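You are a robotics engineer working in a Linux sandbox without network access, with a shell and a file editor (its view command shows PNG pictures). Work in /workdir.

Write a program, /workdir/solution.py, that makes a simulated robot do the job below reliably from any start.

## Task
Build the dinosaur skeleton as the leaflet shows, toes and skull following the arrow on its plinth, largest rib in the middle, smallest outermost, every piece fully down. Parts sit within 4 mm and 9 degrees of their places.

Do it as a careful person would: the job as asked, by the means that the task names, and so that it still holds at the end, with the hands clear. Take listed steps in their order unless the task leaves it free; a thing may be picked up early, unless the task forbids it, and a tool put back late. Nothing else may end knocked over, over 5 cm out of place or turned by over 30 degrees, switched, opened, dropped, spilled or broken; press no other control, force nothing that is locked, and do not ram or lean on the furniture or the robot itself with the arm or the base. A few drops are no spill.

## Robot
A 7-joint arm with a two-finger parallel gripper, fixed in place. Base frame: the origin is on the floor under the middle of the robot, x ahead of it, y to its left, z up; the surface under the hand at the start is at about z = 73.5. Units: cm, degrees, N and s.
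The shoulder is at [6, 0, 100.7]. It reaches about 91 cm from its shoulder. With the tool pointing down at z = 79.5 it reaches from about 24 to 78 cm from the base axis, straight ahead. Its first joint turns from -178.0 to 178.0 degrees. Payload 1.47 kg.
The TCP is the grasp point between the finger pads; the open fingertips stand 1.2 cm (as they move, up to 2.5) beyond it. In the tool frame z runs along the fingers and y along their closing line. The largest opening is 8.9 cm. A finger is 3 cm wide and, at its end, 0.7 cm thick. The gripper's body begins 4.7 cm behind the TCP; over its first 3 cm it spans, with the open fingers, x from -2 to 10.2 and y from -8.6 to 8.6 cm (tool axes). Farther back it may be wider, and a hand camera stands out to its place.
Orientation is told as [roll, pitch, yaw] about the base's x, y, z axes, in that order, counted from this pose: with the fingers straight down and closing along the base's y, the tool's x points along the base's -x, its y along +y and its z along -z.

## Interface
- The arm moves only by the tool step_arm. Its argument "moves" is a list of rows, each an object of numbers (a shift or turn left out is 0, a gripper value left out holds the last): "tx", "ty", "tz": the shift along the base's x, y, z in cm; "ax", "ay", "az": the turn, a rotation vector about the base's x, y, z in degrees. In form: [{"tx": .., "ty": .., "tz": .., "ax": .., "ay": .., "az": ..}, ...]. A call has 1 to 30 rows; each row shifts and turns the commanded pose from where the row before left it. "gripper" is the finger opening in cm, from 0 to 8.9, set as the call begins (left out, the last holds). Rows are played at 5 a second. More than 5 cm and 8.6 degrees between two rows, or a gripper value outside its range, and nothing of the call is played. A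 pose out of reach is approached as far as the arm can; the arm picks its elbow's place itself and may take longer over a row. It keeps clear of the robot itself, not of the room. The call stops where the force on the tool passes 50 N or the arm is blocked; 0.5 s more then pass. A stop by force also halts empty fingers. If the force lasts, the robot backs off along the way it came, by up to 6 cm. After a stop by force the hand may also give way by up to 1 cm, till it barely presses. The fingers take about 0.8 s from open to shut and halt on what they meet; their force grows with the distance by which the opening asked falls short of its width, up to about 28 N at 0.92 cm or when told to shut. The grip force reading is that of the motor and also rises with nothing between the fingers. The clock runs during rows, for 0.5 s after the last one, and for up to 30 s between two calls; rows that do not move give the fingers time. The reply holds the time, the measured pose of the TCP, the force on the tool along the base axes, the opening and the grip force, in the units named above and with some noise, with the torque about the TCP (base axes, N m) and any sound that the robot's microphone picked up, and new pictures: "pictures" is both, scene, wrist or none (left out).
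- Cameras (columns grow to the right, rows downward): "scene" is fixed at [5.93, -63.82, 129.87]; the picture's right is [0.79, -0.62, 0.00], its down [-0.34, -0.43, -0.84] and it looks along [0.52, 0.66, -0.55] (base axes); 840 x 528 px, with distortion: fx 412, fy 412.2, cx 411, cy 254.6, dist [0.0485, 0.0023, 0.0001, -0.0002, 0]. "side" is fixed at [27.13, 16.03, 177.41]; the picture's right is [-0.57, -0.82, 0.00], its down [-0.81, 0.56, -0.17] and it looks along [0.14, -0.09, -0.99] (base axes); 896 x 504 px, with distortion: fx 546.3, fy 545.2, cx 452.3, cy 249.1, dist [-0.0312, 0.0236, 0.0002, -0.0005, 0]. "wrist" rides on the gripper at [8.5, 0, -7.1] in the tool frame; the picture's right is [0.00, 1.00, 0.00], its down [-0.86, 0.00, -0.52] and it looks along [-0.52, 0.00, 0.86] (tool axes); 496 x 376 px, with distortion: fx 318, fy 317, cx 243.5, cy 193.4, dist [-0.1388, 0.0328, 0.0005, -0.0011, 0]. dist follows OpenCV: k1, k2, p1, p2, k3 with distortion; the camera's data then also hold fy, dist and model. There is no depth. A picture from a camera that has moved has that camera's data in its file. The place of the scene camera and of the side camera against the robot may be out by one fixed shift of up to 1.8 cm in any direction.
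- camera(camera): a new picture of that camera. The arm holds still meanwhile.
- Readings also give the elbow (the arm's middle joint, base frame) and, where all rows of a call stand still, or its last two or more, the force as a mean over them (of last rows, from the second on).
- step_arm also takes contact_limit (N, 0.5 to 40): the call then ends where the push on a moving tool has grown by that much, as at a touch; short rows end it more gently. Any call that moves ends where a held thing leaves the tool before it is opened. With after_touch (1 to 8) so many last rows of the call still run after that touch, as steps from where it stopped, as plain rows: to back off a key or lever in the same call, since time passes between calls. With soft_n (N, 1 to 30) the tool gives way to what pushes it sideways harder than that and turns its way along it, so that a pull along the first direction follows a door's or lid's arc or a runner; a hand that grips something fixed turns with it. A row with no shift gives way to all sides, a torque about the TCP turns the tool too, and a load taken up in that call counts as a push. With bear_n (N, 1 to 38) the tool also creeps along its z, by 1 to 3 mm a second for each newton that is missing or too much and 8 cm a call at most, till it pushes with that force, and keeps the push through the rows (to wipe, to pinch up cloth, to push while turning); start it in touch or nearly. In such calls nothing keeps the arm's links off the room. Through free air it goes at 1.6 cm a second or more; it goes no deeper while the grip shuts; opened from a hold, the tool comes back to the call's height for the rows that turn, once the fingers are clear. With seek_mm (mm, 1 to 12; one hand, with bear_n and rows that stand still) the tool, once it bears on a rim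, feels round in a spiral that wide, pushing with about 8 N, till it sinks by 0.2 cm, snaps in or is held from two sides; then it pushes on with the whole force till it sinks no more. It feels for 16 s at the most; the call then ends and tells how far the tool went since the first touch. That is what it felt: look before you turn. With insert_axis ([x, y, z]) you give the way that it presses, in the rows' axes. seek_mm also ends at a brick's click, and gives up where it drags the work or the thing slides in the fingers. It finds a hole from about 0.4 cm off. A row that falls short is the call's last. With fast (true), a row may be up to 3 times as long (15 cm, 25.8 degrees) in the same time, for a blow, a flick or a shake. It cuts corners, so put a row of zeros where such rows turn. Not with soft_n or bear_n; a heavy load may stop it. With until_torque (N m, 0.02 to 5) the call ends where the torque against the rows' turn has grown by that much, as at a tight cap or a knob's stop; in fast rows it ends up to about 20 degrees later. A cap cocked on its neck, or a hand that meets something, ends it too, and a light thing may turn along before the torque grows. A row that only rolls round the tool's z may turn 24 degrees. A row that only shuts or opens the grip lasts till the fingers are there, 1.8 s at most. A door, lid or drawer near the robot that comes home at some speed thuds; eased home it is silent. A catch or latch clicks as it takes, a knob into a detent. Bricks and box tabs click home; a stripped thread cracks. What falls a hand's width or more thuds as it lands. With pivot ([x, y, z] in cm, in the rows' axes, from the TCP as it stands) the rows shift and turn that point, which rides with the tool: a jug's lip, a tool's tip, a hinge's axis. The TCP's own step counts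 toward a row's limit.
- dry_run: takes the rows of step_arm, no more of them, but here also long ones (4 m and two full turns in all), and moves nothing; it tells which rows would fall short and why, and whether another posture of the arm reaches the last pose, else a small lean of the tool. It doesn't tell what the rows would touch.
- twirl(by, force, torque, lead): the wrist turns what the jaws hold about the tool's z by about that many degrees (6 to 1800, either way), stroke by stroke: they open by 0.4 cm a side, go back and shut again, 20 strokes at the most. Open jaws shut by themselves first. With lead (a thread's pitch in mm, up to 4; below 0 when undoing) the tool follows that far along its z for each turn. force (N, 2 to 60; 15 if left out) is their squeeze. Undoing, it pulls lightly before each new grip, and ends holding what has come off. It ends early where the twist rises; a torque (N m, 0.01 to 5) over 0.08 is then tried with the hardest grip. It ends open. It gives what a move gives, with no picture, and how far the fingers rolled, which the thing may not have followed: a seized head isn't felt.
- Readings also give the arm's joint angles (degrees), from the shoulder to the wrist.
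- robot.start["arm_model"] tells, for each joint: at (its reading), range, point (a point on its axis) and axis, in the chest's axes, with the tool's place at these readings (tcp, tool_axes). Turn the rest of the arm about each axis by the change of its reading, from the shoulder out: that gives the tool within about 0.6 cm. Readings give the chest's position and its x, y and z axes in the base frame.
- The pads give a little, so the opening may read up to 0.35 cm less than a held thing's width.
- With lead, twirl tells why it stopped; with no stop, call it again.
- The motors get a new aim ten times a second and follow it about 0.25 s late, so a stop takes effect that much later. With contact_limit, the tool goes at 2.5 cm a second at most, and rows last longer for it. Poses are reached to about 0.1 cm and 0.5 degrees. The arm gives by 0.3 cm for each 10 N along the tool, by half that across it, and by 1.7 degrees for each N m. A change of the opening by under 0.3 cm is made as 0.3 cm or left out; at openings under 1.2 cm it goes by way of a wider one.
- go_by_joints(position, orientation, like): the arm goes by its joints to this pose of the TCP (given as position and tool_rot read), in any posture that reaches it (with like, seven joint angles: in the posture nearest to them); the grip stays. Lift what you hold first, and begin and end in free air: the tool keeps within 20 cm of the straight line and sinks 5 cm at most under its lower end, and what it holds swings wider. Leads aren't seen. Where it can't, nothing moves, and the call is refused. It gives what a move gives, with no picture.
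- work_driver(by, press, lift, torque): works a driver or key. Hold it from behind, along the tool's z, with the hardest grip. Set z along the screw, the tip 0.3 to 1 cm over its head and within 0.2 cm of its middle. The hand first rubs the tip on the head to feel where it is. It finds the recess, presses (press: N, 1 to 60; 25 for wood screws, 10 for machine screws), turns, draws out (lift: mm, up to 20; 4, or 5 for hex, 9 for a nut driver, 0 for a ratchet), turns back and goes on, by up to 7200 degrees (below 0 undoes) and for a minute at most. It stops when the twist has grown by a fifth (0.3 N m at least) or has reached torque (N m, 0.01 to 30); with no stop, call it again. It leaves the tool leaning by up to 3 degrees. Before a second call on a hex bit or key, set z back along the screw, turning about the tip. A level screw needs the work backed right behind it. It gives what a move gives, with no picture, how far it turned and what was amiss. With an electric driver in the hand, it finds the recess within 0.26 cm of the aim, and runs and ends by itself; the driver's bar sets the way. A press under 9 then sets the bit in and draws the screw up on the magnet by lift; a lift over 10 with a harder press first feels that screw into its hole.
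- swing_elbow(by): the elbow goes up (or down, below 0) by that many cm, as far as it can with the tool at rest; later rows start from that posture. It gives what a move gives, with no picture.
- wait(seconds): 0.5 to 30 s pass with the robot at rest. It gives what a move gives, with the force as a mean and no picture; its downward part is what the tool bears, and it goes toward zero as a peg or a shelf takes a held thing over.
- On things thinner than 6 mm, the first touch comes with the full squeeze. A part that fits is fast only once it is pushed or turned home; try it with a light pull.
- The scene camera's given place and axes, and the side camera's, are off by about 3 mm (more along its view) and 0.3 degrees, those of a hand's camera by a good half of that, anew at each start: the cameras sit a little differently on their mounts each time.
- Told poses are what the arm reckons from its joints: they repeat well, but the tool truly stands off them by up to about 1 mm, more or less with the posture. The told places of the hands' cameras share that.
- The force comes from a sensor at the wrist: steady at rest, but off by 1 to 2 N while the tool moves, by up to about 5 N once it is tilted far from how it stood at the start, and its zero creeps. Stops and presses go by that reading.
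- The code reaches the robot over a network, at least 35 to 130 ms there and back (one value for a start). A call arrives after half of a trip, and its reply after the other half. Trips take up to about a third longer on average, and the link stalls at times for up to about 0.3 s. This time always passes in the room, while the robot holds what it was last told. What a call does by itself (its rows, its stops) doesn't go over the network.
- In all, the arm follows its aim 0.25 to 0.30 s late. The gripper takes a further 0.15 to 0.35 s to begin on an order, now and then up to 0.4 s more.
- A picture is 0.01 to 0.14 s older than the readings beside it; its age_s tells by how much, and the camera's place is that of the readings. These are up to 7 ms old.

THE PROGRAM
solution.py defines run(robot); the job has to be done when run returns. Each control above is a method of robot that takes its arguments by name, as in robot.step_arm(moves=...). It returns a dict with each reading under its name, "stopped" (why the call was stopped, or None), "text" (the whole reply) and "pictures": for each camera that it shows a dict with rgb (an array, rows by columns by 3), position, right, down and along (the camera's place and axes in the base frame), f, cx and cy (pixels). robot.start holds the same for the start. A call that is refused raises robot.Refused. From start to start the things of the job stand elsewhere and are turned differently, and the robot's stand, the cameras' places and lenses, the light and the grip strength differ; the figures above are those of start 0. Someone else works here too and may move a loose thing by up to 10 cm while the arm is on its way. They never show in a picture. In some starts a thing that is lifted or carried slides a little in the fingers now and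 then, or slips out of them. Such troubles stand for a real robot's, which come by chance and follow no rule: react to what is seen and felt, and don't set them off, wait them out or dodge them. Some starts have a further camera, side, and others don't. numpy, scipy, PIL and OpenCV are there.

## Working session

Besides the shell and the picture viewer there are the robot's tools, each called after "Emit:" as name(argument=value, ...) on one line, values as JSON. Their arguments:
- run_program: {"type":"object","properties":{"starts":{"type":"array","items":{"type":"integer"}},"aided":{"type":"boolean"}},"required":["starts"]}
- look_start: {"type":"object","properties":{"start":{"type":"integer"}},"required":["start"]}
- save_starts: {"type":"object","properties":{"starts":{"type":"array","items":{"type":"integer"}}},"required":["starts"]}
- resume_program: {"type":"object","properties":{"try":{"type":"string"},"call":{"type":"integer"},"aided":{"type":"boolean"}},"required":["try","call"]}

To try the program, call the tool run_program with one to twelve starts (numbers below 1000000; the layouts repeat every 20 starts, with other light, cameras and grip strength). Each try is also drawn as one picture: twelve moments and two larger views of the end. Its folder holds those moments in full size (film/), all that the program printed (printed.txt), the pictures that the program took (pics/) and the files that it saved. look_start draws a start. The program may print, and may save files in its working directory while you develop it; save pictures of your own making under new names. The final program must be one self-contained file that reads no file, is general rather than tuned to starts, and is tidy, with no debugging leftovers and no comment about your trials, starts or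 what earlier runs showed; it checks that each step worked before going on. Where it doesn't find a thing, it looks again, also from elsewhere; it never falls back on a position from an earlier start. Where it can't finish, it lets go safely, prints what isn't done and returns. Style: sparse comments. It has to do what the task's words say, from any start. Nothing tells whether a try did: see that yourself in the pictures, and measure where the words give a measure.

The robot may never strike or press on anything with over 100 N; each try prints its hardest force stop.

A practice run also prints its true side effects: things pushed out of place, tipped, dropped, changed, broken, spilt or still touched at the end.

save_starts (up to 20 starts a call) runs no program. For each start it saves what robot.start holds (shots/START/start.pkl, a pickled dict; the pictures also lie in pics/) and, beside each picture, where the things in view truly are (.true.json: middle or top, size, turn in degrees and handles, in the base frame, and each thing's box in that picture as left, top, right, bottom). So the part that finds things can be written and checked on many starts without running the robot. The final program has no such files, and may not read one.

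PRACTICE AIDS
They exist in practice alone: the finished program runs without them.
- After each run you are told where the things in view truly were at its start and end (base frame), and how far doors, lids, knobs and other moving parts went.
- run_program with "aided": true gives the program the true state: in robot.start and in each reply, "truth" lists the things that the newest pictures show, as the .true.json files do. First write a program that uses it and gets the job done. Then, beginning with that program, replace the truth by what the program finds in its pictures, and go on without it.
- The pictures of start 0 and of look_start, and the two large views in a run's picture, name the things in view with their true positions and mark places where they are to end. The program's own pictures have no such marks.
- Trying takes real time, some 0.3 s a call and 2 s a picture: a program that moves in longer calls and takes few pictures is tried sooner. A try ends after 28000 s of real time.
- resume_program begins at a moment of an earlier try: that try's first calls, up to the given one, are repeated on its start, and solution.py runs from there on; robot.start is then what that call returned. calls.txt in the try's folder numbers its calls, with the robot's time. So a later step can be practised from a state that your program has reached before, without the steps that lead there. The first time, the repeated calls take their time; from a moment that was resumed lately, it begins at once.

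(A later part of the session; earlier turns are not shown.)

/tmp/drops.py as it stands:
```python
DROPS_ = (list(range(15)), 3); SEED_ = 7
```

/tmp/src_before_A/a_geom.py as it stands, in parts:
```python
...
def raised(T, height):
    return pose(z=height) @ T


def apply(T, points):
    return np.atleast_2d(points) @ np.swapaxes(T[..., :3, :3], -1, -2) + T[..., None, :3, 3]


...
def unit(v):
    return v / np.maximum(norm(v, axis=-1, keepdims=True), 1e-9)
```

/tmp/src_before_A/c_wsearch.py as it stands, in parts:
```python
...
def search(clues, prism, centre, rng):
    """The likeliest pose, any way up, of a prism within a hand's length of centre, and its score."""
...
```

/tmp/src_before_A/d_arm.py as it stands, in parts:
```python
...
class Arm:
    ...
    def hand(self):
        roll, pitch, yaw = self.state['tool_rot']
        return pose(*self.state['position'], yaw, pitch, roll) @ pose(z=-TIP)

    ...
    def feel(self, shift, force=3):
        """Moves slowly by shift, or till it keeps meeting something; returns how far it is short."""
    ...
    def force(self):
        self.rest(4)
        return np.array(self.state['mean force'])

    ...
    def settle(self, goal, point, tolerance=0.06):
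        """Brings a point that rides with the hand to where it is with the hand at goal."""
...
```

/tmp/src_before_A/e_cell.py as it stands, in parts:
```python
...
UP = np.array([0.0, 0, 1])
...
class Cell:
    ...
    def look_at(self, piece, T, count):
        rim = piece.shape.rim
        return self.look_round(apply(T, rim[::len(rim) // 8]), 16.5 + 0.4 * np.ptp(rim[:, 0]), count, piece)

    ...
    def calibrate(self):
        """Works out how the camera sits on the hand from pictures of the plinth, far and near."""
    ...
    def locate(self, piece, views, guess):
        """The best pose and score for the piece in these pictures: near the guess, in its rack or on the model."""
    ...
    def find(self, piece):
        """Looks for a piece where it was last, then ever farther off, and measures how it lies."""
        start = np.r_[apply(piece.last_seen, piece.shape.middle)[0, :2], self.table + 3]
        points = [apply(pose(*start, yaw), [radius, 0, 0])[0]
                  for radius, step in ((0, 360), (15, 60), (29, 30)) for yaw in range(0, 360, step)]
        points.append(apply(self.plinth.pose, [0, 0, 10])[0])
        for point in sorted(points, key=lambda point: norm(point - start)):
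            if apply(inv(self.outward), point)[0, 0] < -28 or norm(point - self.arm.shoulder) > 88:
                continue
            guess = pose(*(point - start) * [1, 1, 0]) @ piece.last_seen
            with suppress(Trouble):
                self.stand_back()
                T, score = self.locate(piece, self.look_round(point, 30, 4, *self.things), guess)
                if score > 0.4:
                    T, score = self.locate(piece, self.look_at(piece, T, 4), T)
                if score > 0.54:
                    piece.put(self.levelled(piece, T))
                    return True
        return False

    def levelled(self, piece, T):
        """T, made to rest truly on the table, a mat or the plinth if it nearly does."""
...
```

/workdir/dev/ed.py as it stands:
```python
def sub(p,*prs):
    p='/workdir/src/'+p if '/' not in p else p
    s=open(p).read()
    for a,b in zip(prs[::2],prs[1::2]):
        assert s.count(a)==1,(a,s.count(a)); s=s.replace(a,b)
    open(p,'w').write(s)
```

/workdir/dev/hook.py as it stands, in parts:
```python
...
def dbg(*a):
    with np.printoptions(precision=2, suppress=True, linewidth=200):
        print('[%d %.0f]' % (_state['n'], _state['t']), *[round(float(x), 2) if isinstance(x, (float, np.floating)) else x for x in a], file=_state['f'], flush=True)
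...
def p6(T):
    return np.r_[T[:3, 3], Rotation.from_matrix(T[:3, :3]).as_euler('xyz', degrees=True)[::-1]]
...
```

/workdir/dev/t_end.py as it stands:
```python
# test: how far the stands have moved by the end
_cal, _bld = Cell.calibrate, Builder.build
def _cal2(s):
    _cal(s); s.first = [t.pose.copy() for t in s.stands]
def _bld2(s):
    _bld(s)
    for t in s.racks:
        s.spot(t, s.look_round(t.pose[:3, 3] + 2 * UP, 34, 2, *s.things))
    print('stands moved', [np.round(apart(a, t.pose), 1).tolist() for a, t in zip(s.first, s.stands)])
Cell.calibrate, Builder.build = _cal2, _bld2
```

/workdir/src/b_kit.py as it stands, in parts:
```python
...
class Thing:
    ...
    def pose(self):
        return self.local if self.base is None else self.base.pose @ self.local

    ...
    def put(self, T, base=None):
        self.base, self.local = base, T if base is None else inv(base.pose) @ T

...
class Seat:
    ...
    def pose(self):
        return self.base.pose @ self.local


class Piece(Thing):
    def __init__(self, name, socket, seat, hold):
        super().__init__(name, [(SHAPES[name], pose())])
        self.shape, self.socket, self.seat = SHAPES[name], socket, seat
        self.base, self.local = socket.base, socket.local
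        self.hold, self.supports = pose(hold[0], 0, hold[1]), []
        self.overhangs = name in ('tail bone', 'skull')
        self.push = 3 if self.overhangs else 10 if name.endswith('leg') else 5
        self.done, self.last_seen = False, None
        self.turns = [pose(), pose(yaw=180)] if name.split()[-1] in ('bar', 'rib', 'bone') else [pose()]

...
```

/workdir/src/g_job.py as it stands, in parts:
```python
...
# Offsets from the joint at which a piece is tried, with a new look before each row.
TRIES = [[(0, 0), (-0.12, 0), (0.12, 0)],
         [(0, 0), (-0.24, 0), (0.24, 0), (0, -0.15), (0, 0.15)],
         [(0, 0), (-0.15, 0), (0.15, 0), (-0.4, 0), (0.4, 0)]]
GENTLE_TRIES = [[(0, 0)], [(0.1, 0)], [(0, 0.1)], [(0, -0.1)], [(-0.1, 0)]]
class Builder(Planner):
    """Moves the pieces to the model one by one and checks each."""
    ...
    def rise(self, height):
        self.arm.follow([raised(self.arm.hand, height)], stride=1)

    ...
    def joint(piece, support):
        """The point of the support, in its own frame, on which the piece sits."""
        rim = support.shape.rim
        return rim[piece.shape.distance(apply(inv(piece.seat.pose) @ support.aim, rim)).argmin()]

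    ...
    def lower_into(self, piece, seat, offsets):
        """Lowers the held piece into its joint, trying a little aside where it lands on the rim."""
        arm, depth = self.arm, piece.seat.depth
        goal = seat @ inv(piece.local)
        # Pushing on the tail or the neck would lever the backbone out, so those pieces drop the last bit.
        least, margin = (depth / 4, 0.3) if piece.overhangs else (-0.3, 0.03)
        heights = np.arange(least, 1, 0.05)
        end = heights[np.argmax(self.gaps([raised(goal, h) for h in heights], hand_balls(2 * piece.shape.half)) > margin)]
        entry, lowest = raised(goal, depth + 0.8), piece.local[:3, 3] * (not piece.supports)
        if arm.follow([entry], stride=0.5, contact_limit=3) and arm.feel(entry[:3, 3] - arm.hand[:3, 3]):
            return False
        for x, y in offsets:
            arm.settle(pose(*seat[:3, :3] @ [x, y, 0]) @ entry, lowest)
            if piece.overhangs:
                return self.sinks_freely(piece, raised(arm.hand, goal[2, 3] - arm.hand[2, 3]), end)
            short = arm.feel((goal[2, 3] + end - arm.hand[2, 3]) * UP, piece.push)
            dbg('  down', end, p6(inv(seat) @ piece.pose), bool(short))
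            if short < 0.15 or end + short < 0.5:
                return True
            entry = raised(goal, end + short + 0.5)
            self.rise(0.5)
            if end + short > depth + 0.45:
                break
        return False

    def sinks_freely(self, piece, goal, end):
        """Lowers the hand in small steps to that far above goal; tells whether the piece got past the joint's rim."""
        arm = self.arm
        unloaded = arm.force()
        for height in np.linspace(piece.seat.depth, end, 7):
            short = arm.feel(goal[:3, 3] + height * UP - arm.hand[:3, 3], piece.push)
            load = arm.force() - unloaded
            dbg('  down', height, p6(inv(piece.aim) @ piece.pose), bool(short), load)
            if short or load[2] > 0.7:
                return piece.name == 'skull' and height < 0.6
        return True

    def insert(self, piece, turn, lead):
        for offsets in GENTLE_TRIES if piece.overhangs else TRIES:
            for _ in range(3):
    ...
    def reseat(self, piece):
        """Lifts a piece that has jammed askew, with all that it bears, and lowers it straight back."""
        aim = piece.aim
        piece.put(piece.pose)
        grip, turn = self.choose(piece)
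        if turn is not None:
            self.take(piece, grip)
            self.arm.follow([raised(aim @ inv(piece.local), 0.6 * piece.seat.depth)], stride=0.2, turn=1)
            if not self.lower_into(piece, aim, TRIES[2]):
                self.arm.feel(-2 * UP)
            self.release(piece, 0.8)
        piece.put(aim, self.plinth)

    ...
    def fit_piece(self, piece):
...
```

```bash
cd /workdir && python3 - <<'E'
exec(open('dev/ed.py').read())
s=open('src/g_job.py').read()
a=s.index("        for x, y in offsets:\n"); b=s.index("    def sinks_freely")
sub('g_job.py', s[a:b], '''        for x, y in offsets:
            aside = seat[:3, :3] @ [x, y, 0]
            for _ in range(4):
                arm.settle(pose(*aside) @ entry, lowest)
                if piece.overhangs:
                    return self.sinks_freely(piece, raised(arm.hand, goal[2, 3] - arm.hand[2, 3]), end)
                short = arm.feel((goal[2, 3] + end - arm.hand[2, 3]) * UP, piece.push)
                dbg('  down', end, p6(inv(seat) @ piece.pose), bool(short))
                if end + short > depth + 0.45 or norm((arm.hand - entry)[:2, 3] - aside[:2]) > 0.5:
                    return False
                if short < 0.15 or end + short < 0.5:
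                    return True
                entry, slope = raised(goal, end + short + 0.5), self.sideways_push()
                dbg('  slope', slope @ seat[:3, :3])
                if norm(slope) < 0.5:
                    break
                aside += 0.12 * unit(slope)
        return False

    def sideways_push(self):
        """Presses lightly on what the piece has landed on and lifts off; a bevelled rim pushes it towards the joint."""
        self.rise(-0.18)
        loaded = self.arm.force()
        self.rise(0.65)
        dbg('  loaded', loaded[2])
        return (loaded - self.arm.force()) * [1, 1, 0]

''',
'''TRIES = [[(0, 0), (-0.12, 0), (0.12, 0)],
         [(0, 0), (-0.24, 0), (0.24, 0), (0, -0.15), (0, 0.15)],
         [(0, 0), (-0.15, 0), (0.15, 0), (-0.4, 0), (0.4, 0)]]''',
'''TRIES = [[(0, 0)], [(0, 0), (-0.24, 0), (0.24, 0)], [(0, -0.18), (0, 0.18), (-0.45, 0), (0.45, 0)]]''',
"self.lower_into(piece, aim, TRIES[2])", "self.lower_into(piece, aim, TRIES[1])")
sub('b_kit.py', "3 if self.overhangs else 10 if name.endswith('leg') else 5", "3 if self.overhangs or name.endswith('leg') else 5")
E
cat > dev/t_legs.py <<'E'
# test: legs only
def _b(self):
    self.calibrate()
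    for p in self.pieces[:4]:
        self.fit_piece(p)
    self.pieces = self.pieces[:4]
Builder.build = _b
E
cat > dev/lg.py <<'E'
"""lg.py NAME RUN...: probes per insertion"""
import glob,re,sys
num=lambda s:[float(x) for x in re.findall(r'-?\d+\.\d*(?:e-?\d+)?',s)]
for f in sorted(sum([glob.glob('/workdir/runs/%s*/log.txt'%p) for p in sys.argv[2:]],[])):
    out=[];on=False
    for l in open(f):
        v=num(l.split(']',1)[-1])
        if '=====' in l:
            on=re.search(sys.argv[1],l)
            if on: out.append('#')
        elif not on: pass
        elif 'in hand' in l and abs(v[2])>.25: out.append('h%.1f'%v[2])
        elif ' down' in l and 'put' not in l: out.append('%.2f/%.2f/z%.2f'%tuple(v[1:4]) if 'True' in l and v[3]>0.25 else 'ok%.2f'%v[1])
        elif 'loaded' in l: out.append('F%.0f'%v[0])
        elif 'slope' in l: out.append('(%.1f %.1f)'%tuple(v[:2]))
        elif 'inspect' in l and 'False' in l: out.append('BAD')
        elif 'TROUBLE' in l: out.append('T')
    print(f.split('/')[-2][9:],' '.join(out)[:420])
E
python3 dev/build.py dev/t_legs.py
```

```text
(no output)
```

Emit:
run_program(starts=[515,520,526,312,303,504], aided=true)

```text
start 515: the program ran to its end; ended at 290 s after 150 calls; force stops 0; side effects: none; picture: runs/042_start515/film.png
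truly, at the start (base frame, cm): dinosaur plinth middle [27.0, 37.9, 74.5], turned 51.0 degrees; thin leg middle [4.7, 49.2, 78.8], turned -49.0 degrees; thin leg middle [10.0, 53.8, 78.8], turned -49.0 degrees; thick leg middle [15.4, 58.3, 78.8], turned -49.0 degrees; thick leg middle [20.7, 62.9, 78.8], turned -49.0 degrees; cross bar middle [56.5, 28.3, 75.6], turned -51.0 degrees; cross bar middle [60.9, 22.8, 75.6], turned -51.0 degrees; backbone middle [7.0, 62.2, 81.2], turned -139.0 degrees; small rib middle [41.0, 16.0, 77.6], turned -51.0 degrees; medium rib middle [49.8, 5.0, 78.1], turned -51.0 degrees; large rib middle [53.2, 16.7, 78.7], turned -51.0 degrees; medium rib middle [48.8, 22.2, 78.1], turned -51.0 degrees; small rib middle [45.4, 10.5, 77.6], turned -51.0 degrees; tail bone middle [55.6, 9.7, 76.1], turned -51.0 degrees; tail bone middle [60.7, 13.8, 76.1], turned -51.0 degrees; skull middle [65.8, 18.6, 77.0], turned -51.0 degrees
truly, at the end (base frame, cm): dinosaur plinth middle [27.0, 37.9, 74.5], turned 52.0 degrees; thin leg middle [25.2, 30.1, 78.8], turned 52.0 degrees; thin leg middle [19.9, 34.4, 78.8], turned 52.0 degrees; thick leg middle [34.0, 41.2, 78.8], turned 52.0 degrees; thick leg middle [28.6, 45.4, 78.8], turned 52.0 degrees; cross bar middle [56.5, 28.3, 75.6], turned -51.0 degrees; cross bar middle [60.9, 22.8, 75.6], turned -51.0 degrees; backbone middle [7.1, 62.2, 81.2], turned -139.0 degrees; small rib middle [41.0, 16.0, 77.6], turned -51.0 degrees; medium rib middle [49.8, 5.0, 78.1], turned -51.0 degrees; large rib middle [53.2, 16.7, 78.7], turned -51.0 degrees; medium rib middle [48.8, 22.2, 78.1], turned -51.0 degrees; small rib middle [45.4, 10.5, 77.6], turned -51.0 degrees; tail bone middle [55.6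, 9.7, 76.1], turned -51.0 degrees; tail bone middle [60.7, 13.8, 76.1], turned -51.0 degrees; skull middle [65.8, 18.6, 77.0], turned -51.0 degrees
The skeleton is complete.

start 520: the program ran to its end; ended at 312 s after 168 calls; force stops 0; side effects: none; picture: runs/042_start520/film.png
truly, at the start (base frame, cm): dinosaur plinth middle [39.3, 2.8, 74.5], turned 2.0 degrees; thin leg middle [33.6, 29.0, 78.8], turned -87.0 degrees; thin leg middle [40.6, 29.4, 78.8], turned -87.0 degrees; thick leg middle [47.6, 29.6, 78.8], turned -87.0 degrees; thick leg middle [54.6, 29.9, 78.8], turned -87.0 degrees; cross bar middle [55.3, -20.6, 75.6], turned -98.0 degrees; cross bar middle [54.4, -27.5, 75.6], turned -98.0 degrees; backbone middle [43.5, 37.8, 81.2], turned -177.0 degrees; small rib middle [35.6, -18.0, 77.6], turned -98.0 degrees; medium rib middle [33.8, -31.9, 78.1], turned -98.0 degrees; large rib middle [44.6, -26.2, 78.7], turned -98.0 degrees; medium rib middle [45.6, -19.3, 78.1], turned -98.0 degrees; small rib middle [34.7, -24.9, 77.6], turned -98.0 degrees; tail bone middle [41.2, -32.8, 76.1], turned -98.0 degrees; tail bone middle [47.7, -33.7, 76.1], turned -98.0 degrees; skull middle [54.7, -34.0, 77.0], turned -98.0 degrees
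truly, at the end (base frame, cm): dinosaur plinth middle [39.3, 2.8, 74.5], turned 2.0 degrees; thin leg middle [32.2, -0.8, 78.8], turned 2.0 degrees; thin leg middle [32.0, 6.0, 78.8], turned 2.0 degrees; thick leg middle [46.3, -0.5, 78.8], turned 2.0 degrees; thick leg middle [46.1, 6.4, 78.8], turned 1.0 degrees; cross bar middle [55.3, -20.6, 75.6], turned -98.0 degrees; cross bar middle [54.4, -27.5, 75.6], turned -98.0 degrees; backbone middle [43.6, 37.8, 81.2], turned -177.0 degrees; small rib middle [35.6, -18.0, 77.6], turned -98.0 degrees; medium rib middle [33.8, -31.9, 78.1], turned -98.0 degrees; large rib middle [44.6, -26.2, 78.7], turned -98.0 degrees; medium rib middle [45.6, -19.3, 78.1], turned -98.0 degrees; small rib middle [34.7, -24.9, 77.6], turned -98.0 degrees; tail bone middle [41.2, -32.8, 76.1], turned -98.0 degrees; tail bone middle [47.7, -33.7, 76.1], turned -98.0 degrees; skull middle [54.7, -34.0, 77.0], turned -98.0 degrees
The skeleton is complete.

start 526: the program ran to its end; ended at 307 s after 161 calls; force stops 0; side effects: none; picture: runs/042_start526/film.png
truly, at the start (base frame, cm): dinosaur plinth middle [38.7, 36.2, 74.5], turned 158.0 degrees; thin leg middle [12.5, 50.6, 78.8], turned -47.0 degrees; thin leg middle [17.6, 55.3, 78.8], turned -47.0 degrees; thick leg middle [22.8, 59.9, 78.8], turned -47.0 degrees; thick leg middle [28.0, 64.7, 78.8], turned -47.0 degrees; cross bar middle [63.0, 27.7, 75.6], turned -52.0 degrees; cross bar middle [67.4, 22.2, 75.6], turned -52.0 degrees; backbone middle [14.4, 63.6, 81.2], turned -137.0 degrees; small rib middle [47.5, 15.5, 77.6], turned -52.0 degrees; medium rib middle [56.1, 4.4, 78.1], turned -52.0 degrees; large rib middle [59.7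, 16.1, 78.7], turned -52.0 degrees; medium rib middle [55.3, 21.6, 78.1], turned -52.0 degrees; small rib middle [51.8, 9.9, 77.6], turned -52.0 degrees; tail bone middle [62.0, 9.1, 76.1], turned -52.0 degrees; tail bone middle [67.1, 13.1, 76.1], turned -52.0 degrees; skull middle [72.2, 17.9, 77.0], turned -52.0 degrees
truly, at the end (base frame, cm): dinosaur plinth middle [38.7, 36.2, 74.5], turned 158.0 degrees; thin leg middle [46.7, 36.6, 78.8], turned 158.0 degrees; thin leg middle [44.1, 30.3, 78.8], turned 158.0 degrees; thick leg middle [33.6, 42.0, 78.8], turned 157.0 degrees; thick leg middle [31.0, 35.7, 78.8], turned 157.0 degrees; cross bar middle [63.0, 27.7, 75.6], turned -52.0 degrees; cross bar middle [67.4, 22.2, 75.6], turned -52.0 degrees; backbone middle [14.4, 63.6, 81.2], turned -137.0 degrees; small rib middle [47.5, 15.5, 77.6], turned -52.0 degrees; medium rib middle [56.1, 4.4, 78.1], turned -52.0 degrees; large rib middle [59.7, 16.1, 78.7], turned -52.0 degrees; medium rib middle [55.3, 21.6, 78.1], turned -52.0 degrees; small rib middle [51.8, 9.9, 77.6], turned -52.0 degrees; tail bone middle [62.0, 9.1, 76.1], turned -52.0 degrees; tail bone middle [67.1, 13.1, 76.1], turned -52.0 degrees; skull middle [72.2, 17.9, 77.0], turned -52.0 degrees
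The skeleton is complete.

start 312: the program ran to its end; ended at 285 s after 144 calls; force stops 0; side effects: none; picture: runs/042_start312/film.png
truly, at the start (base frame, cm): dinosaur plinth middle [30.0, 34.9, 74.5], turned -127.0 degrees; thin leg middle [5.8, 46.8, 78.8], turned -42.0 degrees; thin leg middle [10.4, 52.1, 78.8], turned -42.0 degrees; thick leg middle [15.2, 57.2, 78.8], turned -42.0 degrees; thick leg middle [19.9, 62.4, 78.8], turned -42.0 degrees; cross bar middle [53.7, 28.1, 75.6], turned -42.0 degrees; cross bar middle [58.9, 23.4, 75.6], turned -42.0 degrees; backbone middle [6.5, 60.1, 81.2], turned -132.0 degrees; small rib middle [40.5, 13.4, 77.6], turned -42.0 degrees; medium rib middle [50.9, 4.0, 78.1], turned -42.0 degrees; large rib middle [52.4, 16.1, 78.7], turned -42.0 degrees; medium rib middle [47.2, 20.8, 78.1], turned -42.0 degrees; small rib middle [45.7, 8.7, 77.6], turned -42.0 degrees; tail bone middle [55.9, 9.6, 76.1], turned -42.0 degrees; tail bone middle [60.3, 14.4, 76.1], turned -42.0 degrees; skull middle [64.5, 20.0, 77.0], turned -42.0 degrees
truly, at the end (base frame, cm): dinosaur plinth middle [30.0, 34.9, 74.5], turned -127.0 degrees; thin leg middle [31.6, 42.7, 78.8], turned -127.0 degrees; thin leg middle [37.0, 38.6, 78.8], turned -127.0 degrees; thick leg middle [23.1, 31.3, 78.8], turned -127.0 degrees; thick leg middle [28.6, 27.2, 78.8], turned -126.0 degrees; cross bar middle [53.7, 28.1, 75.6], turned -42.0 degrees; cross bar middle [58.9, 23.4, 75.6], turned -42.0 degrees; backbone middle [6.6, 60.1, 81.2], turned -132.0 degrees; small rib middle [40.5, 13.4, 77.6], turned -42.0 degrees; medium rib middle [50.9, 4.0, 78.1], turned -42.0 degrees; large rib middle [52.4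, 16.1, 78.7], turned -42.0 degrees; medium rib middle [47.2, 20.8, 78.1], turned -42.0 degrees; small rib middle [45.7, 8.7, 77.6], turned -42.0 degrees; tail bone middle [55.9, 9.6, 76.1], turned -42.0 degrees; tail bone middle [60.3, 14.4, 76.1], turned -42.0 degrees; skull middle [64.5, 20.0, 77.0], turned -42.0 degrees
The skeleton is complete.

start 303: the program ran to its end; ended at 318 s after 170 calls; force stops 0; side effects: none; picture: runs/042_start303/film.png
truly, at the start (base frame, cm): dinosaur plinth middle [45.5, 7.1, 74.5], turned -37.0 degrees; thin leg middle [32.9, 30.9, 78.8], turned -98.0 degrees; thin leg middle [39.9, 30.0, 78.8], turned -98.0 degrees; thick leg middle [46.8, 28.9, 78.8], turned -98.0 degrees; thick leg middle [53.7, 27.9, 78.8], turned -98.0 degrees; cross bar middle [53.5, -20.1, 75.6], turned -92.0 degrees; cross bar middle [53.2, -27.1, 75.6], turned -92.0 degrees; backbone middle [44.3, 37.7, 81.2], turned 172.0 degrees; small rib middle [33.7, -19.4, 77.6], turned -92.0 degrees; medium rib middle [33.2, -33.4, 78.1], turned -92.0 degrees; large rib middle [43.4, -26.8, 78.7], turned -92.0 degrees; medium rib middle [43.7, -19.8, 78.1], turned -92.0 degrees; small rib middle [33.4, -26.4, 77.6], turned -92.0 degrees; tail bone middle [40.7, -33.6, 76.1], turned -92.0 degrees; tail bone middle [47.2, -33.9, 76.1], turned -92.0 degrees; skull middle [54.2, -33.5, 77.0], turned -92.0 degrees
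truly, at the end (base frame, cm): dinosaur plinth middle [45.4, 7.1, 74.5], turned -36.0 degrees; thin leg middle [37.6, 8.6, 78.8], turned -36.0 degrees; thin leg middle [41.6, 14.1, 78.8], turned -37.0 degrees; thick leg middle [49.0, 0.2, 78.8], turned -36.0 degrees; thick leg middle [53.0, 5.7, 78.8], turned -36.0 degrees; cross bar middle [53.5, -20.1, 75.6], turned -92.0 degrees; cross bar middle [53.2, -27.1, 75.6], turned -92.0 degrees; backbone middle [44.3, 37.7, 81.2], turned 172.0 degrees; small rib middle [33.7, -19.4, 77.6], turned -92.0 degrees; medium rib middle [33.2, -33.4, 78.1], turned -92.0 degrees; large rib middle [43.4, -26.8, 78.7], turned -92.0 degrees; medium rib middle [43.7, -19.8, 78.1], turned -92.0 degrees; small rib middle [33.4, -26.4, 77.6], turned -92.0 degrees; tail bone middle [40.7, -33.6, 76.1], turned -92.0 degrees; tail bone middle [47.2, -33.9, 76.1], turned -92.0 degrees; skull middle [54.2, -33.5, 77.0], turned -92.0 degrees
The skeleton is complete.

start 504: the program ran to its end; ended at 272 s after 129 calls; force stops 0; side effects: none; picture: runs/042_start504/film.png
truly, at the start (base frame, cm): dinosaur plinth middle [40.2, 35.5, 74.5], turned -85.0 degrees; thin leg middle [7.4, 44.5, 78.8], turned -46.0 degrees; thin leg middle [12.4, 49.4, 78.8], turned -46.0 degrees; thick leg middle [17.6, 54.1, 78.8], turned -46.0 degrees; thick leg middle [22.6, 59.0, 78.8], turned -46.0 degrees; cross bar middle [60.1, 24.8, 75.6], turned -52.0 degrees; cross bar middle [64.4, 19.3, 75.6], turned -52.0 degrees; backbone middle [9.1, 57.7, 81.2], turned -136.0 degrees; small rib middle [44.6, 12.5, 77.6], turned -52.0 degrees; medium rib middle [53.3, 1.5, 78.1], turned -52.0 degrees; large rib middle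 [56.8, 13.2, 78.7], turned -52.0 degrees; medium rib middle [52.4, 18.7, 78.1], turned -52.0 degrees; small rib middle [48.9, 7.0, 77.6], turned -52.0 degrees; tail bone middle [59.2, 6.2, 76.1], turned -52.0 degrees; tail bone middle [64.2, 10.2, 76.1], turned -52.0 degrees; skull middle [69.3, 15.1, 77.0], turned -52.0 degrees
truly, at the end (base frame, cm): dinosaur plinth middle [40.2, 35.5, 74.5], turned -85.0 degrees; thin leg middle [36.2, 42.4, 78.8], turned -85.0 degrees; thin leg middle [43.0, 43.0, 78.8], turned -85.0 degrees; thick leg middle [37.4, 28.3, 78.8], turned -85.0 degrees; thick leg middle [44.2, 28.9, 78.8], turned -85.0 degrees; cross bar middle [60.1, 24.8, 75.6], turned -52.0 degrees; cross bar middle [64.4, 19.3, 75.6], turned -52.0 degrees; backbone middle [8.9, 57.5, 81.2], turned -136.0 degrees; small rib middle [44.6, 12.5, 77.6], turned -52.0 degrees; medium rib middle [53.3, 1.5, 78.1], turned -52.0 degrees; large rib middle [56.8, 13.2, 78.7], turned -52.0 degrees; medium rib middle [52.4, 18.7, 78.1], turned -52.0 degrees; small rib middle [48.9, 7.0, 77.6], turned -52.0 degrees; tail bone middle [59.2, 6.2, 76.1], turned -52.0 degrees; tail bone middle [64.2, 10.2, 76.1], turned -52.0 degrees; skull middle [69.3, 15.1, 77.0], turned -52.0 degrees
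The skeleton is complete.
```

```bash
cd /workdir && python3 dev/lg.py leg 042
```

```text
303 # ok0.01 # -0.01/-0.04/z1.03 F-0 (0.7 -0.2) 0.08/-0.08/z1.13 F3 (0.6 1.3) ok0.08 # -0.04/-0.00/z0.93 F4 (1.4 0.9) 0.08/0.03/z0.81 F4 (1.5 0.8) ok0.17 # 0.04/-0.03/z0.87 F4 (1.7 1.1) ok0.13
312 # ok-0.04 # h-0.3 -0.04/-0.01/z0.69 F4 (-1.8 -0.1) ok-0.14 # 0.07/0.02/z0.77 F4 (-1.9 -0.1) ok-0.11 # h-0.3 0.00/-0.03/z0.66 F4 (-2.1 0.1) ok-0.15
504 # ok0.06 # ok0.04 # ok0.02 # ok-0.01
515 # ok0.05 # h-2.6 0.04/0.01/z0.72 F4 (2.0 0.3) ok0.19 # ok0.08 # -0.02/-0.02/z0.94 F4 (1.9 0.5) ok0.11
520 # -0.06/0.03/z0.93 F5 (2.1 0.1) ok0.15 # 0.00/-0.04/z0.90 F6 (2.3 -0.2) ok0.10 # -0.05/-0.01/z0.95 F5 (2.3 0.5) ok0.12 # -0.02/0.07/z0.91 F5 (1.8 0.4) 0.08/0.01/z0.82 F5 (2.4 -0.1) ok0.22
526 # h-0.4 -0.04/0.02/z0.62 F3 (-1.2 -0.8) ok-0.10 # h-0.3 -0.05/-0.01/z0.68 F3 (-1.2 -0.6) ok-0.11 # h-0.4 -0.05/-0.04/z0.50 F-0 (0.1 -0.1) ok-0.09 # h-0.4 -0.02/0.05/z0.60 F3 (-1.0 -1.0) ok-0.11
```

```bash
cd /workdir && python3 - <<'E'
exec(open('dev/ed.py').read())
sub('g_job.py', "if short < 0.15 or end + short < 0.5:", "if short < 0.15 or end + short < min(0.5, 0.3 * depth):")
sub('e_cell.py', """        for point in sorted(points, key=lambda point: norm(point - start)):
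""", """        sightings = []
        for point in sorted(points, key=lambda point: norm(point - start)):
""", """                if score > 0.4:
                    T, score = self.locate(piece, self.look_at(piece, T, 4), T)
                if score > 0.54:
                    piece.put(self.levelled(piece, T))
                    return True
""", """                if score < 0.4:
                    continue
                T, score = self.locate(piece, self.look_at(piece, T, 4), T)
                middle = apply(T, piece.shape.middle)
                if score + 0.04 * sum(norm(middle - other) < 0.3 for other in sightings) > 0.54:
                    piece.put(self.levelled(piece, T))
                    return True
                if score > 0.45:
                    sightings.append(middle)
""")
E
cat dev/t_inj.py | head -40; echo "DROPS_ = (list(range(15)), 2); SEED_ = 11" > /tmp/drops.py; python3 dev/build.py /tmp/drops.py dev/t_inj.py dev/t_end.py
```

```text
# test: lets go of chosen pieces somewhere on the way
DROPS = DROPS_
def _inject(f, name, k):
    b = _state.get('b')
    if 'rng' not in _state:
        _state['rng'] = np.random.default_rng(int(abs(b.arm.state['pictures']['wrist']['rgb'].sum())) + SEED_)
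        _state['todo'] = set(_state['rng'].choice(DROPS[0], DROPS[1], replace=False).tolist())
        dbg('TODO', _state['todo'])
    p = b.held
    if name == 'step_arm' and p and b.arm.holding and b.pieces.index(p) in _state['todo'] and len(k['moves']) > 9 and 'contact_limit' not in k:
        _state['todo'].discard(b.pieces.index(p))
        n = int(_state['rng'].integers(5, len(k['moves']) + 1))
        r = f(moves=k['moves'][:n])
        if r['stopped']: return r
        f(moves=[{'tx': 0.0}] * 3, gripper=r['grip_width'] + 0.5)
        r = f(moves=[{'tx': 0.0}] * 4, gripper=0.0)
        dbg('INJECTED', n, len(k['moves']), r['position'], r['grip_width'])
        return r
    return f(**k)
_run0 = run
def run(robot):
    _state['inject'] = _inject
    _run0(robot)
```

Emit:
run_program(starts=[522,523,524,527,528,529,530,531], aided=true)

```text
start 522: the program ran to its end; ended at 1777 s after 809 calls; force stops 0; side effects: none; picture: runs/043_start522/film.png
truly, at the start (base frame, cm): dinosaur plinth middle [42.7, -0.3, 74.5], turned 24.0 degrees; thin leg middle [27.6, 26.8, 78.8], turned -81.0 degrees; thin leg middle [34.5, 28.0, 78.8], turned -81.0 degrees; thick leg middle [41.4, 28.9, 78.8], turned -81.0 degrees; thick leg middle [48.3, 30.0, 78.8], turned -81.0 degrees; cross bar middle [48.8, -19.1, 75.6], turned -85.0 degrees; cross bar middle [49.3, -26.1, 75.6], turned -85.0 degrees; backbone middle [36.4, 36.7, 81.2], turned -171.0 degrees; small rib middle [29.0, -20.8, 77.6], turned -85.0 degrees; medium rib middle [30.2, -34.7, 78.1], turned -85.0 degrees; large rib middle [39.6, -26.9, 78.7], turned -85.0 degrees; medium rib middle [39.0, -19.9, 78.1], turned -85.0 degrees; small rib middle [29.6, -27.7, 77.6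], turned -85.0 degrees; tail bone middle [37.7, -34.1, 76.1], turned -85.0 degrees; tail bone middle [44.1, -33.6, 76.1], turned -85.0 degrees; skull middle [51.1, -32.3, 77.0], turned -85.0 degrees
truly, at the end (base frame, cm): dinosaur plinth middle [42.7, -0.3, 74.5], turned 24.0 degrees; thin leg middle [37.4, -6.3, 78.8], turned 24.0 degrees; thin leg middle [34.7, -0.1, 78.8], turned 24.0 degrees; thick leg middle [50.4, -0.6, 78.8], turned 24.0 degrees; thick leg middle [47.7, 5.6, 78.8], turned 24.0 degrees; cross bar middle [36.3, -3.1, 82.6], turned -156.0 degrees; cross bar middle [49.1, 2.5, 82.6], turned -156.0 degrees; backbone middle [44.1, 0.3, 86.4], turned 24.0 degrees; small rib middle [38.5, -2.2, 84.2], turned -156.0 degrees; medium rib middle [44.8, 0.7, 83.6], turned 24.0 degrees; large rib middle [42.7, -0.3, 83.1], turned -157.0 degrees; medium rib middle [40.6, -1.2, 83.6], turned -157.0 degrees; small rib middle [46.9, 1.6, 84.2], turned -156.0 degrees; tail bone middle [54.4, 4.9, 83.0], turned 24.0 degrees; tail bone middle [51.8, 3.8, 84.2], turned 24.0 degrees; skull middle [29.3, -6.2, 92.7], turned 24.0 degrees
Trouble with the thin leg: it slipped out of the fingers.
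Trouble with the small rib: it slipped out of the fingers.
Trouble with the small rib: the fingers missed it.
Trouble with the small rib: the fingers met something.
Trouble with the small rib: it slipped out of the fingers.
Trouble with the small rib: the fingers missed it.
Trouble with the small rib: it slipped out of the fingers.
stands moved [[0.0, 0.0], [0.2, 0.2], [0.3, 0.4]]
The skeleton is complete.

start 523: the program ran to its end; ended at 1461 s after 669 calls; force stops 0; side effects: none; picture: runs/043_start523/film.png
truly, at the start (base frame, cm): dinosaur plinth middle [45.5, 7.1, 74.5], turned -37.0 degrees; thin leg middle [32.9, 30.9, 78.8], turned -98.0 degrees; thin leg middle [39.9, 29.9, 78.8], turned -98.0 degrees; thick leg middle [46.8, 28.8, 78.8], turned -98.0 degrees; thick leg middle [53.7, 27.9, 78.8], turned -98.0 degrees; cross bar middle [53.5, -20.2, 75.6], turned -92.0 degrees; cross bar middle [53.2, -27.2, 75.6], turned -92.0 degrees; backbone middle [44.3, 37.7, 81.2], turned 172.0 degrees; small rib middle [33.7, -19.4, 77.6], turned -92.0 degrees; medium rib middle [33.2, -33.4, 78.1], turned -92.0 degrees; large rib middle [43.4, -26.8, 78.7], turned -92.0 degrees; medium rib middle [43.7, -19.8, 78.1], turned -92.0 degrees; small rib middle [33.4, -26.4, 77.6], turned -92.0 degrees; tail bone middle [40.7, -33.7, 76.1], turned -92.0 degrees; tail bone middle [47.2, -33.9, 76.1], turned -92.0 degrees; skull middle [54.2, -33.6, 77.0], turned -92.0 degrees
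truly, at the end (base frame, cm): dinosaur plinth middle [45.5, 7.1, 74.5], turned -37.0 degrees; thin leg middle [37.7, 8.7, 78.8], turned -37.0 degrees; thin leg middle [41.8, 14.1, 78.8], turned -37.0 degrees; thick leg middle [49.0, 0.2, 78.8], turned -37.0 degrees; thick leg middle [53.1, 5.7, 78.8], turned -37.0 degrees; cross bar middle [39.9, 11.3, 82.6], turned -37.0 degrees; cross bar middle [51.1, 2.9, 82.6], turned -37.0 degrees; backbone middle [46.7, 6.2, 86.4], turned -37.0 degrees; small rib middle [41.8, 9.9, 84.2], turned -37.0 degrees; medium rib middle [47.3, 5.7, 83.6], turned -37.0 degrees; large rib middle [45.5, 7.1, 83.1], turned -37.0 degrees; medium rib middle [43.7, 8.5, 83.6], turned -37.0 degrees; small rib middle [49.2, 4.3, 84.2], turned 143.0 degrees; tail bone middle [55.7, -0.6, 83.0], turned -37.0 degrees; tail bone middle [53.5, 1.1, 84.2], turned -37.0 degrees; skull middle [33.8, 15.9, 92.8], turned -37.0 degrees
Trouble with the thin leg: it slipped out of the fingers.
Trouble with the small rib: it slipped out of the fingers.
Trouble with the small rib: the fingers missed it.
stands moved [[0.1, 0.0], [0.4, 0.1], [0.2, 0.1]]
The skeleton is complete.

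start 524: the program ran to its end; ended at 1016 s after 510 calls; force stops 0; side effects: none; picture: runs/043_start524/film.png
truly, at the start (base frame, cm): dinosaur plinth middle [40.2, 35.5, 74.5], turned -85.0 degrees; thin leg middle [7.4, 44.5, 78.8], turned -46.0 degrees; thin leg middle [12.4, 49.4, 78.8], turned -46.0 degrees; thick leg middle [17.6, 54.1, 78.8], turned -46.0 degrees; thick leg middle [22.6, 59.0, 78.8], turned -46.0 degrees; cross bar middle [60.1, 24.8, 75.6], turned -52.0 degrees; cross bar middle [64.4, 19.3, 75.6], turned -52.0 degrees; backbone middle [9.1, 57.7, 81.2], turned -136.0 degrees; small rib middle [44.6, 12.5, 77.6], turned -52.0 degrees; medium rib middle [53.3, 1.5, 78.1], turned -52.0 degrees; large rib middle [56.8, 13.2, 78.7], turned -52.0 degrees; medium rib middle [52.4, 18.7, 78.1], turned -52.0 degrees; small rib middle [48.9, 7.0, 77.6], turned -52.0 degrees; tail bone middle [59.2, 6.2, 76.1], turned -52.0 degrees; tail bone middle [64.2, 10.2, 76.1], turned -52.0 degrees; skull middle [69.3, 15.1, 77.0], turned -52.0 degrees
truly, at the end (base frame, cm): dinosaur plinth middle [40.2, 35.5, 74.5], turned -85.0 degrees; thin leg middle [36.3, 42.4, 78.8], turned -85.0 degrees; thin leg middle [43.0, 43.0, 78.8], turned -85.0 degrees; thick leg middle [37.4, 28.3, 78.8], turned -85.0 degrees; thick leg middle [44.2, 28.9, 78.8], turned -85.0 degrees; cross bar middle [39.7, 42.5, 82.6], turned -85.0 degrees; cross bar middle [40.9, 28.6, 82.6], turned -85.0 degrees; backbone middle [40.4, 34.0, 86.4], turned -85.0 degrees; small rib middle [39.9, 40.1, 84.2], turned -85.0 degrees; medium rib middle [40.5, 33.2, 83.6], turned -85.0 degrees; large rib middle [40.3, 35.5, 83.1], turned -85.0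 degrees; medium rib middle [40.1, 37.8, 83.6], turned -85.0 degrees; small rib middle [40.7, 30.9, 84.2], turned -85.0 degrees; tail bone middle [41.4, 22.8, 83.0], turned -85.0 degrees; tail bone middle [41.2, 25.5, 84.2], turned -85.0 degrees; skull middle [39.1, 50.1, 92.7], turned -85.0 degrees
Trouble with the thick leg: it slipped out of the fingers.
Trouble with the cross bar: it slipped out of the fingers.
stands moved [[0.0, 0.0], [0.1, 0.3], [0.8, 0.2]]
The skeleton is complete.

start 527: the program ran to its end; ended at 1178 s after 551 calls; force stops 0; side effects: none; picture: runs/043_start527/film.png
truly, at the start (base frame, cm): dinosaur plinth middle [35.0, 46.2, 74.5], turned -146.0 degrees; thin leg middle [14.7, 52.7, 78.8], turned -36.0 degrees; thin leg middle [18.8, 58.4, 78.8], turned -36.0 degrees; thick leg middle [23.0, 64.0, 78.8], turned -36.0 degrees; thick leg middle [27.1, 69.7, 78.8], turned -36.0 degrees; cross bar middle [62.7, 35.4, 75.6], turned -43.0 degrees; cross bar middle [67.9, 30.7, 75.6], turned -43.0 degrees; backbone middle [14.0, 66.0, 81.2], turned -126.0 degrees; small rib middle [49.3, 20.8, 77.6], turned -43.0 degrees; medium rib middle [59.6, 11.4, 78.1], turned -43.0 degrees; large rib middle [61.3, 23.5, 78.7], turned -43.0 degrees; medium rib middle [56.1, 28.2, 78.1], turned -43.0 degrees; small rib middle [54.5, 16.1, 77.6], turned -43.0 degrees; tail bone middle [64.7, 16.9, 76.1], turned -43.0 degrees; tail bone middle [69.1, 21.7, 76.1], turned -43.0 degrees; skull middle [73.4, 27.3, 77.0], turned -43.0 degrees
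truly, at the end (base frame, cm): dinosaur plinth middle [35.0, 46.2, 74.5], turned -146.0 degrees; thin leg middle [39.0, 53.0, 78.8], turned -146.0 degrees; thin leg middle [42.8, 47.4, 78.8], turned -146.0 degrees; thick leg middle [27.3, 45.1, 78.8], turned -146.0 degrees; thick leg middle [31.1, 39.4, 78.8], turned -146.0 degrees; cross bar middle [40.8, 50.1, 82.6], turned 34.0 degrees; cross bar middle [29.2, 42.2, 82.6], turned 34.0 degrees; backbone middle [33.7, 45.3, 86.4], turned -146.0 degrees; small rib middle [38.8, 48.8, 84.2], turned 34.0 degrees; medium rib middle [33.1, 44.9, 83.6], turned 34.0 degrees; large rib middle [35.0, 46.2, 83.1], turned 34.0 degrees; medium rib middle [36.9, 47.5, 83.6], turned 34.0 degrees; small rib middle [31.1, 43.6, 84.2], turned 35.0 degrees; tail bone middle [24.4, 39.0, 83.0], turned 35.0 degrees; tail bone middle [26.7, 40.6, 84.2], turned 34.0 degrees; skull middle [47.0, 54.5, 92.7], turned -146.0 degrees
Trouble with the thin leg: it slipped out of the fingers.
Trouble with the cross bar: it slipped out of the fingers.
Trouble with the backbone: it slipped out of the fingers.
stands moved [[0.0, 0.0], [0.1, 0.2], [0.5, 0.3]]
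The skeleton is complete.

start 528: the program ran to its end; ended at 1469 s after 697 calls; force stops 0; side effects: none; picture: runs/043_start528/film.png
truly, at the start (base frame, cm): dinosaur plinth middle [32.4, 35.8, 74.5], turned -10.0 degrees; thin leg middle [8.3, 48.5, 78.8], turned -44.0 degrees; thin leg middle [13.1, 53.5, 78.8], turned -44.0 degrees; thick leg middle [18.1, 58.5, 78.8], turned -44.0 degrees; thick leg middle [22.9, 63.5, 78.8], turned -44.0 degrees; cross bar middle [55.8, 26.7, 75.6], turned -50.0 degrees; cross bar middle [60.3, 21.3, 75.6], turned -50.0 degrees; backbone middle [9.4, 61.6, 81.2], turned -134.0 degrees; small rib middle [40.6, 14.1, 77.6], turned -50.0 degrees; medium rib middle [49.5, 3.3, 78.1], turned -50.0 degrees; large rib middle [52.8, 15.0, 78.7], turned -50.0 degrees; medium rib middle [48.3, 20.4, 78.1], turned -50.0 degrees; small rib middle [45.1, 8.7, 77.6], turned -50.0 degrees; tail bone middle [55.3, 8.1, 76.1], turned -50.0 degrees; tail bone middle [60.3, 12.2, 76.1], turned -50.0 degrees; skull middle [65.3, 17.2, 77.0], turned -50.0 degrees
truly, at the end (base frame, cm): dinosaur plinth middle [32.4, 35.8, 74.5], turned -11.0 degrees; thin leg middle [24.7, 33.8, 78.8], turned -11.0 degrees; thin leg middle [25.9, 40.5, 78.8], turned -11.0 degrees; thick leg middle [38.6, 31.2, 78.8], turned -10.0 degrees; thick leg middle [39.9, 37.9, 78.8], turned -11.0 degrees; cross bar middle [25.5, 37.1, 82.6], turned -11.0 degrees; cross bar middle [39.3, 34.5, 82.6], turned -10.0 degrees; backbone middle [33.9, 35.5, 86.4], turned -10.0 degrees; small rib middle [27.9, 36.6, 84.2], turned -10.0 degrees; medium rib middle [34.7, 35.4, 83.6], turned -11.0 degrees; large rib middle [32.4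, 35.8, 83.1], turned -11.0 degrees; medium rib middle [30.1, 36.2, 83.6], turned -10.0 degrees; small rib middle [36.9, 35.0, 84.2], turned 169.0 degrees; tail bone middle [45.0, 33.5, 83.0], turned -10.0 degrees; tail bone middle [42.3, 34.0, 84.2], turned -11.0 degrees; skull middle [18.0, 38.4, 92.7], turned -10.0 degrees
Trouble with the cross bar: it slipped out of the fingers.
Trouble with the small rib: it slipped out of the fingers.
Trouble with the small rib: the fingers missed it.
stands moved [[0.0, 0.0], [0.5, 0.3], [0.4, 0.5]]
The skeleton is complete.

start 529: the program ran to its end; ended at 1280 s after 620 calls; force stops 0; side effects: none; picture: runs/043_start529/film.png
truly, at the start (base frame, cm): dinosaur plinth middle [37.5, 4.3, 74.5], turned -122.0 degrees; thin leg middle [32.9, 24.0, 78.8], turned -84.0 degrees; thin leg middle [39.9, 24.8, 78.8], turned -84.0 degrees; thick leg middle [46.8, 25.5, 78.8], turned -84.0 degrees; thick leg middle [53.8, 26.2, 78.8], turned -84.0 degrees; cross bar middle [52.9, -25.0, 75.6], turned -92.0 degrees; cross bar middle [52.6, -32.0, 75.6], turned -92.0 degrees; backbone middle [42.2, 33.4, 81.2], turned -174.0 degrees; small rib middle [33.1, -24.2, 77.6], turned -92.0 degrees; medium rib middle [32.5, -38.2, 78.1], turned -92.0 degrees; large rib middle [42.8, -31.6, 78.7], turned -92.0 degrees; medium rib middle [43.1, -24.6, 78.1], turned -92.0 degrees; small rib middle [32.8, -31.2, 77.6], turned -92.0 degrees; tail bone middle [40.0, -38.5, 76.1], turned -92.0 degrees; tail bone middle [46.5, -38.7, 76.1], turned -92.0 degrees; skull middle [53.5, -38.4, 77.0], turned -92.0 degrees
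truly, at the end (base frame, cm): dinosaur plinth middle [37.5, 4.3, 74.5], turned -122.0 degrees; thin leg middle [38.4, 12.2, 78.8], turned -122.0 degrees; thin leg middle [44.1, 8.7, 78.8], turned -122.0 degrees; thick leg middle [30.9, 0.2, 78.8], turned -121.0 degrees; thick leg middle [36.7, -3.4, 78.8], turned -122.0 degrees; cross bar middle [41.2, 10.3, 82.6], turned -122.0 degrees; cross bar middle [33.8, -1.6, 82.6], turned 58.0 degrees; backbone middle [36.7, 3.0, 86.4], turned -122.0 degrees; small rib middle [39.9, 8.2, 84.2], turned -122.0 degrees; medium rib middle [36.3, 2.4, 83.6], turned -122.0 degrees; large rib middle [37.5, 4.3, 83.1], turned -122.0 degrees; medium rib middle [38.7, 6.3, 83.6], turned -122.0 degrees; small rib middle [35.1, 0.4, 84.2], turned -122.0 degrees; tail bone middle [30.8, -6.6, 83.0], turned -121.0 degrees; tail bone middle [32.3, -4.2, 84.2], turned -122.0 degrees; skull middle [45.2, 16.8, 92.7], turned -122.0 degrees
Trouble with the cross bar: it slipped out of the fingers.
Trouble with the backbone: it slipped out of the fingers.
stands moved [[0.0, 0.1], [0.2, 0.3], [0.1, 0.1]]
The skeleton is complete.

start 530: the program ran to its end; ended at 1401 s after 680 calls; force stops 0; side effects: none; picture: runs/043_start530/film.png
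truly, at the start (base frame, cm): dinosaur plinth middle [39.4, 38.0, 74.5], turned 95.0 degrees; thin leg middle [17.8, 44.9, 78.8], turned -41.0 degrees; thin leg middle [22.4, 50.1, 78.8], turned -41.0 degrees; thick leg middle [27.1, 55.3, 78.8], turned -41.0 degrees; thick leg middle [31.8, 60.5, 78.8], turned -41.0 degrees; cross bar middle [63.8, 25.2, 75.6], turned -44.0 degrees; cross bar middle [68.9, 20.3, 75.6], turned -44.0 degrees; backbone middle [18.3, 58.1, 81.2], turned -131.0 degrees; small rib middle [50.1, 10.9, 77.6], turned -44.0 degrees; medium rib middle [60.2, 1.2, 78.1], turned -44.0 degrees; large rib middle [62.1, 13.3, 78.7], turned -44.0 degrees; medium rib middle [57.1, 18.1, 78.1], turned -44.0 degrees; small rib middle [55.2, 6.0, 77.6], turned -44.0 degrees; tail bone middle [65.4, 6.6, 76.1], turned -44.0 degrees; tail bone middle [69.9, 11.3, 76.1], turned -44.0 degrees; skull middle [74.3, 16.8, 77.0], turned -44.0 degrees
truly, at the end (base frame, cm): dinosaur plinth middle [39.3, 38.0, 74.5], turned 95.0 degrees; thin leg middle [43.3, 31.1, 78.8], turned 95.0 degrees; thin leg middle [36.6, 30.6, 78.8], turned 95.0 degrees; thick leg middle [42.1, 45.2, 78.8], turned 95.0 degrees; thick leg middle [35.3, 44.7, 78.8], turned 95.0 degrees; cross bar middle [39.9, 31.1, 82.6], turned -85.0 degrees; cross bar middle [38.7, 45.0, 82.6], turned -85.0 degrees; backbone middle [39.2, 39.6, 86.4], turned 95.0 degrees; small rib middle [39.7, 33.5, 84.2], turned -84.0 degrees; medium rib middle [39.1, 40.3, 83.6], turned 95.0 degrees; large rib middle [39.3, 38.0, 83.1], turned -85.0 degrees; medium rib middle [39.5, 35.8, 83.6], turned -85.0 degrees; small rib middle [38.9, 42.7, 84.2], turned -85.0 degrees; tail bone middle [38.2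, 50.8, 83.0], turned -85.0 degrees; tail bone middle [38.4, 48.0, 84.2], turned -85.0 degrees; skull middle [40.6, 23.5, 92.7], turned 95.0 degrees
Trouble with the medium rib: it slipped out of the fingers.
Trouble with the medium rib: the fingers missed it.
Trouble with the tail bone: it slipped out of the fingers.
stands moved [[0.0, 0.0], [0.1, 0.1], [0.2, 0.2]]
The skeleton is complete.

start 531: the program ran to its end; ended at 1112 s after 547 calls; force stops 0; side effects: none; picture: runs/043_start531/film.png
truly, at the start (base frame, cm): dinosaur plinth middle [32.4, -7.4, 74.5], turned 136.0 degrees; thin leg middle [30.4, 15.1, 78.8], turned -91.0 degrees; thin leg middle [37.4, 15.0, 78.8], turned -91.0 degrees; thick leg middle [44.4, 14.8, 78.8], turned -91.0 degrees; thick leg middle [51.4, 14.7, 78.8], turned -91.0 degrees; cross bar middle [49.8, -34.0, 75.6], turned -90.0 degrees; cross bar middle [49.8, -41.0, 75.6], turned -90.0 degrees; backbone middle [40.8, 23.3, 81.2], turned 179.0 degrees; small rib middle [30.0, -34.0, 77.6], turned -90.0 degrees; medium rib middle [30.0, -48.0, 78.1], turned -90.0 degrees; large rib middle [40.0, -41.0, 78.7], turned -90.0 degrees; medium rib middle [40.0, -34.0, 78.1], turned -90.0 degrees; small rib middle [30.0, -41.0, 77.6], turned -90.0 degrees; tail bone middle [37.5, -48.0, 76.1], turned -90.0 degrees; tail bone middle [44.0, -48.0, 76.1], turned -90.0 degrees; skull middle [51.0, -47.3, 77.0], turned -90.0 degrees
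truly, at the end (base frame, cm): dinosaur plinth middle [32.4, -7.4, 74.5], turned 136.0 degrees; thin leg middle [39.9, -10.0, 78.8], turned 136.0 degrees; thin leg middle [35.2, -14.9, 78.8], turned 136.0 degrees; thick leg middle [29.8, -0.1, 78.8], turned 136.0 degrees; thick leg middle [25.1, -5.0, 78.8], turned 136.0 degrees; cross bar middle [37.4, -12.3, 82.6], turned -44.0 degrees; cross bar middle [27.4, -2.6, 82.6], turned -44.0 degrees; backbone middle [31.4, -6.4, 86.4], turned 136.0 degrees; small rib middle [35.7, -10.7, 84.2], turned -44.0 degrees; medium rib middle [30.8, -5.9, 83.6], turned -44.0 degrees; large rib middle [32.4, -7.4, 83.1], turned -44.0 degrees; medium rib middle [34.1, -9.1, 83.6], turned -45.0 degrees; small rib middle [29.1, -4.2, 84.2], turned -43.0 degrees; tail bone middle [23.3, 1.5, 83.0], turned -44.0 degrees; tail bone middle [25.2, -0.5, 84.2], turned -45.0 degrees; skull middle [42.9, -17.7, 92.7], turned 136.0 degrees
Trouble with the thin leg: it slipped out of the fingers.
Trouble with the thin leg: it slipped out of the fingers.
stands moved [[0.0, 0.0], [0.1, 0.3], [0.7, 0.3]]
The skeleton is complete.
```

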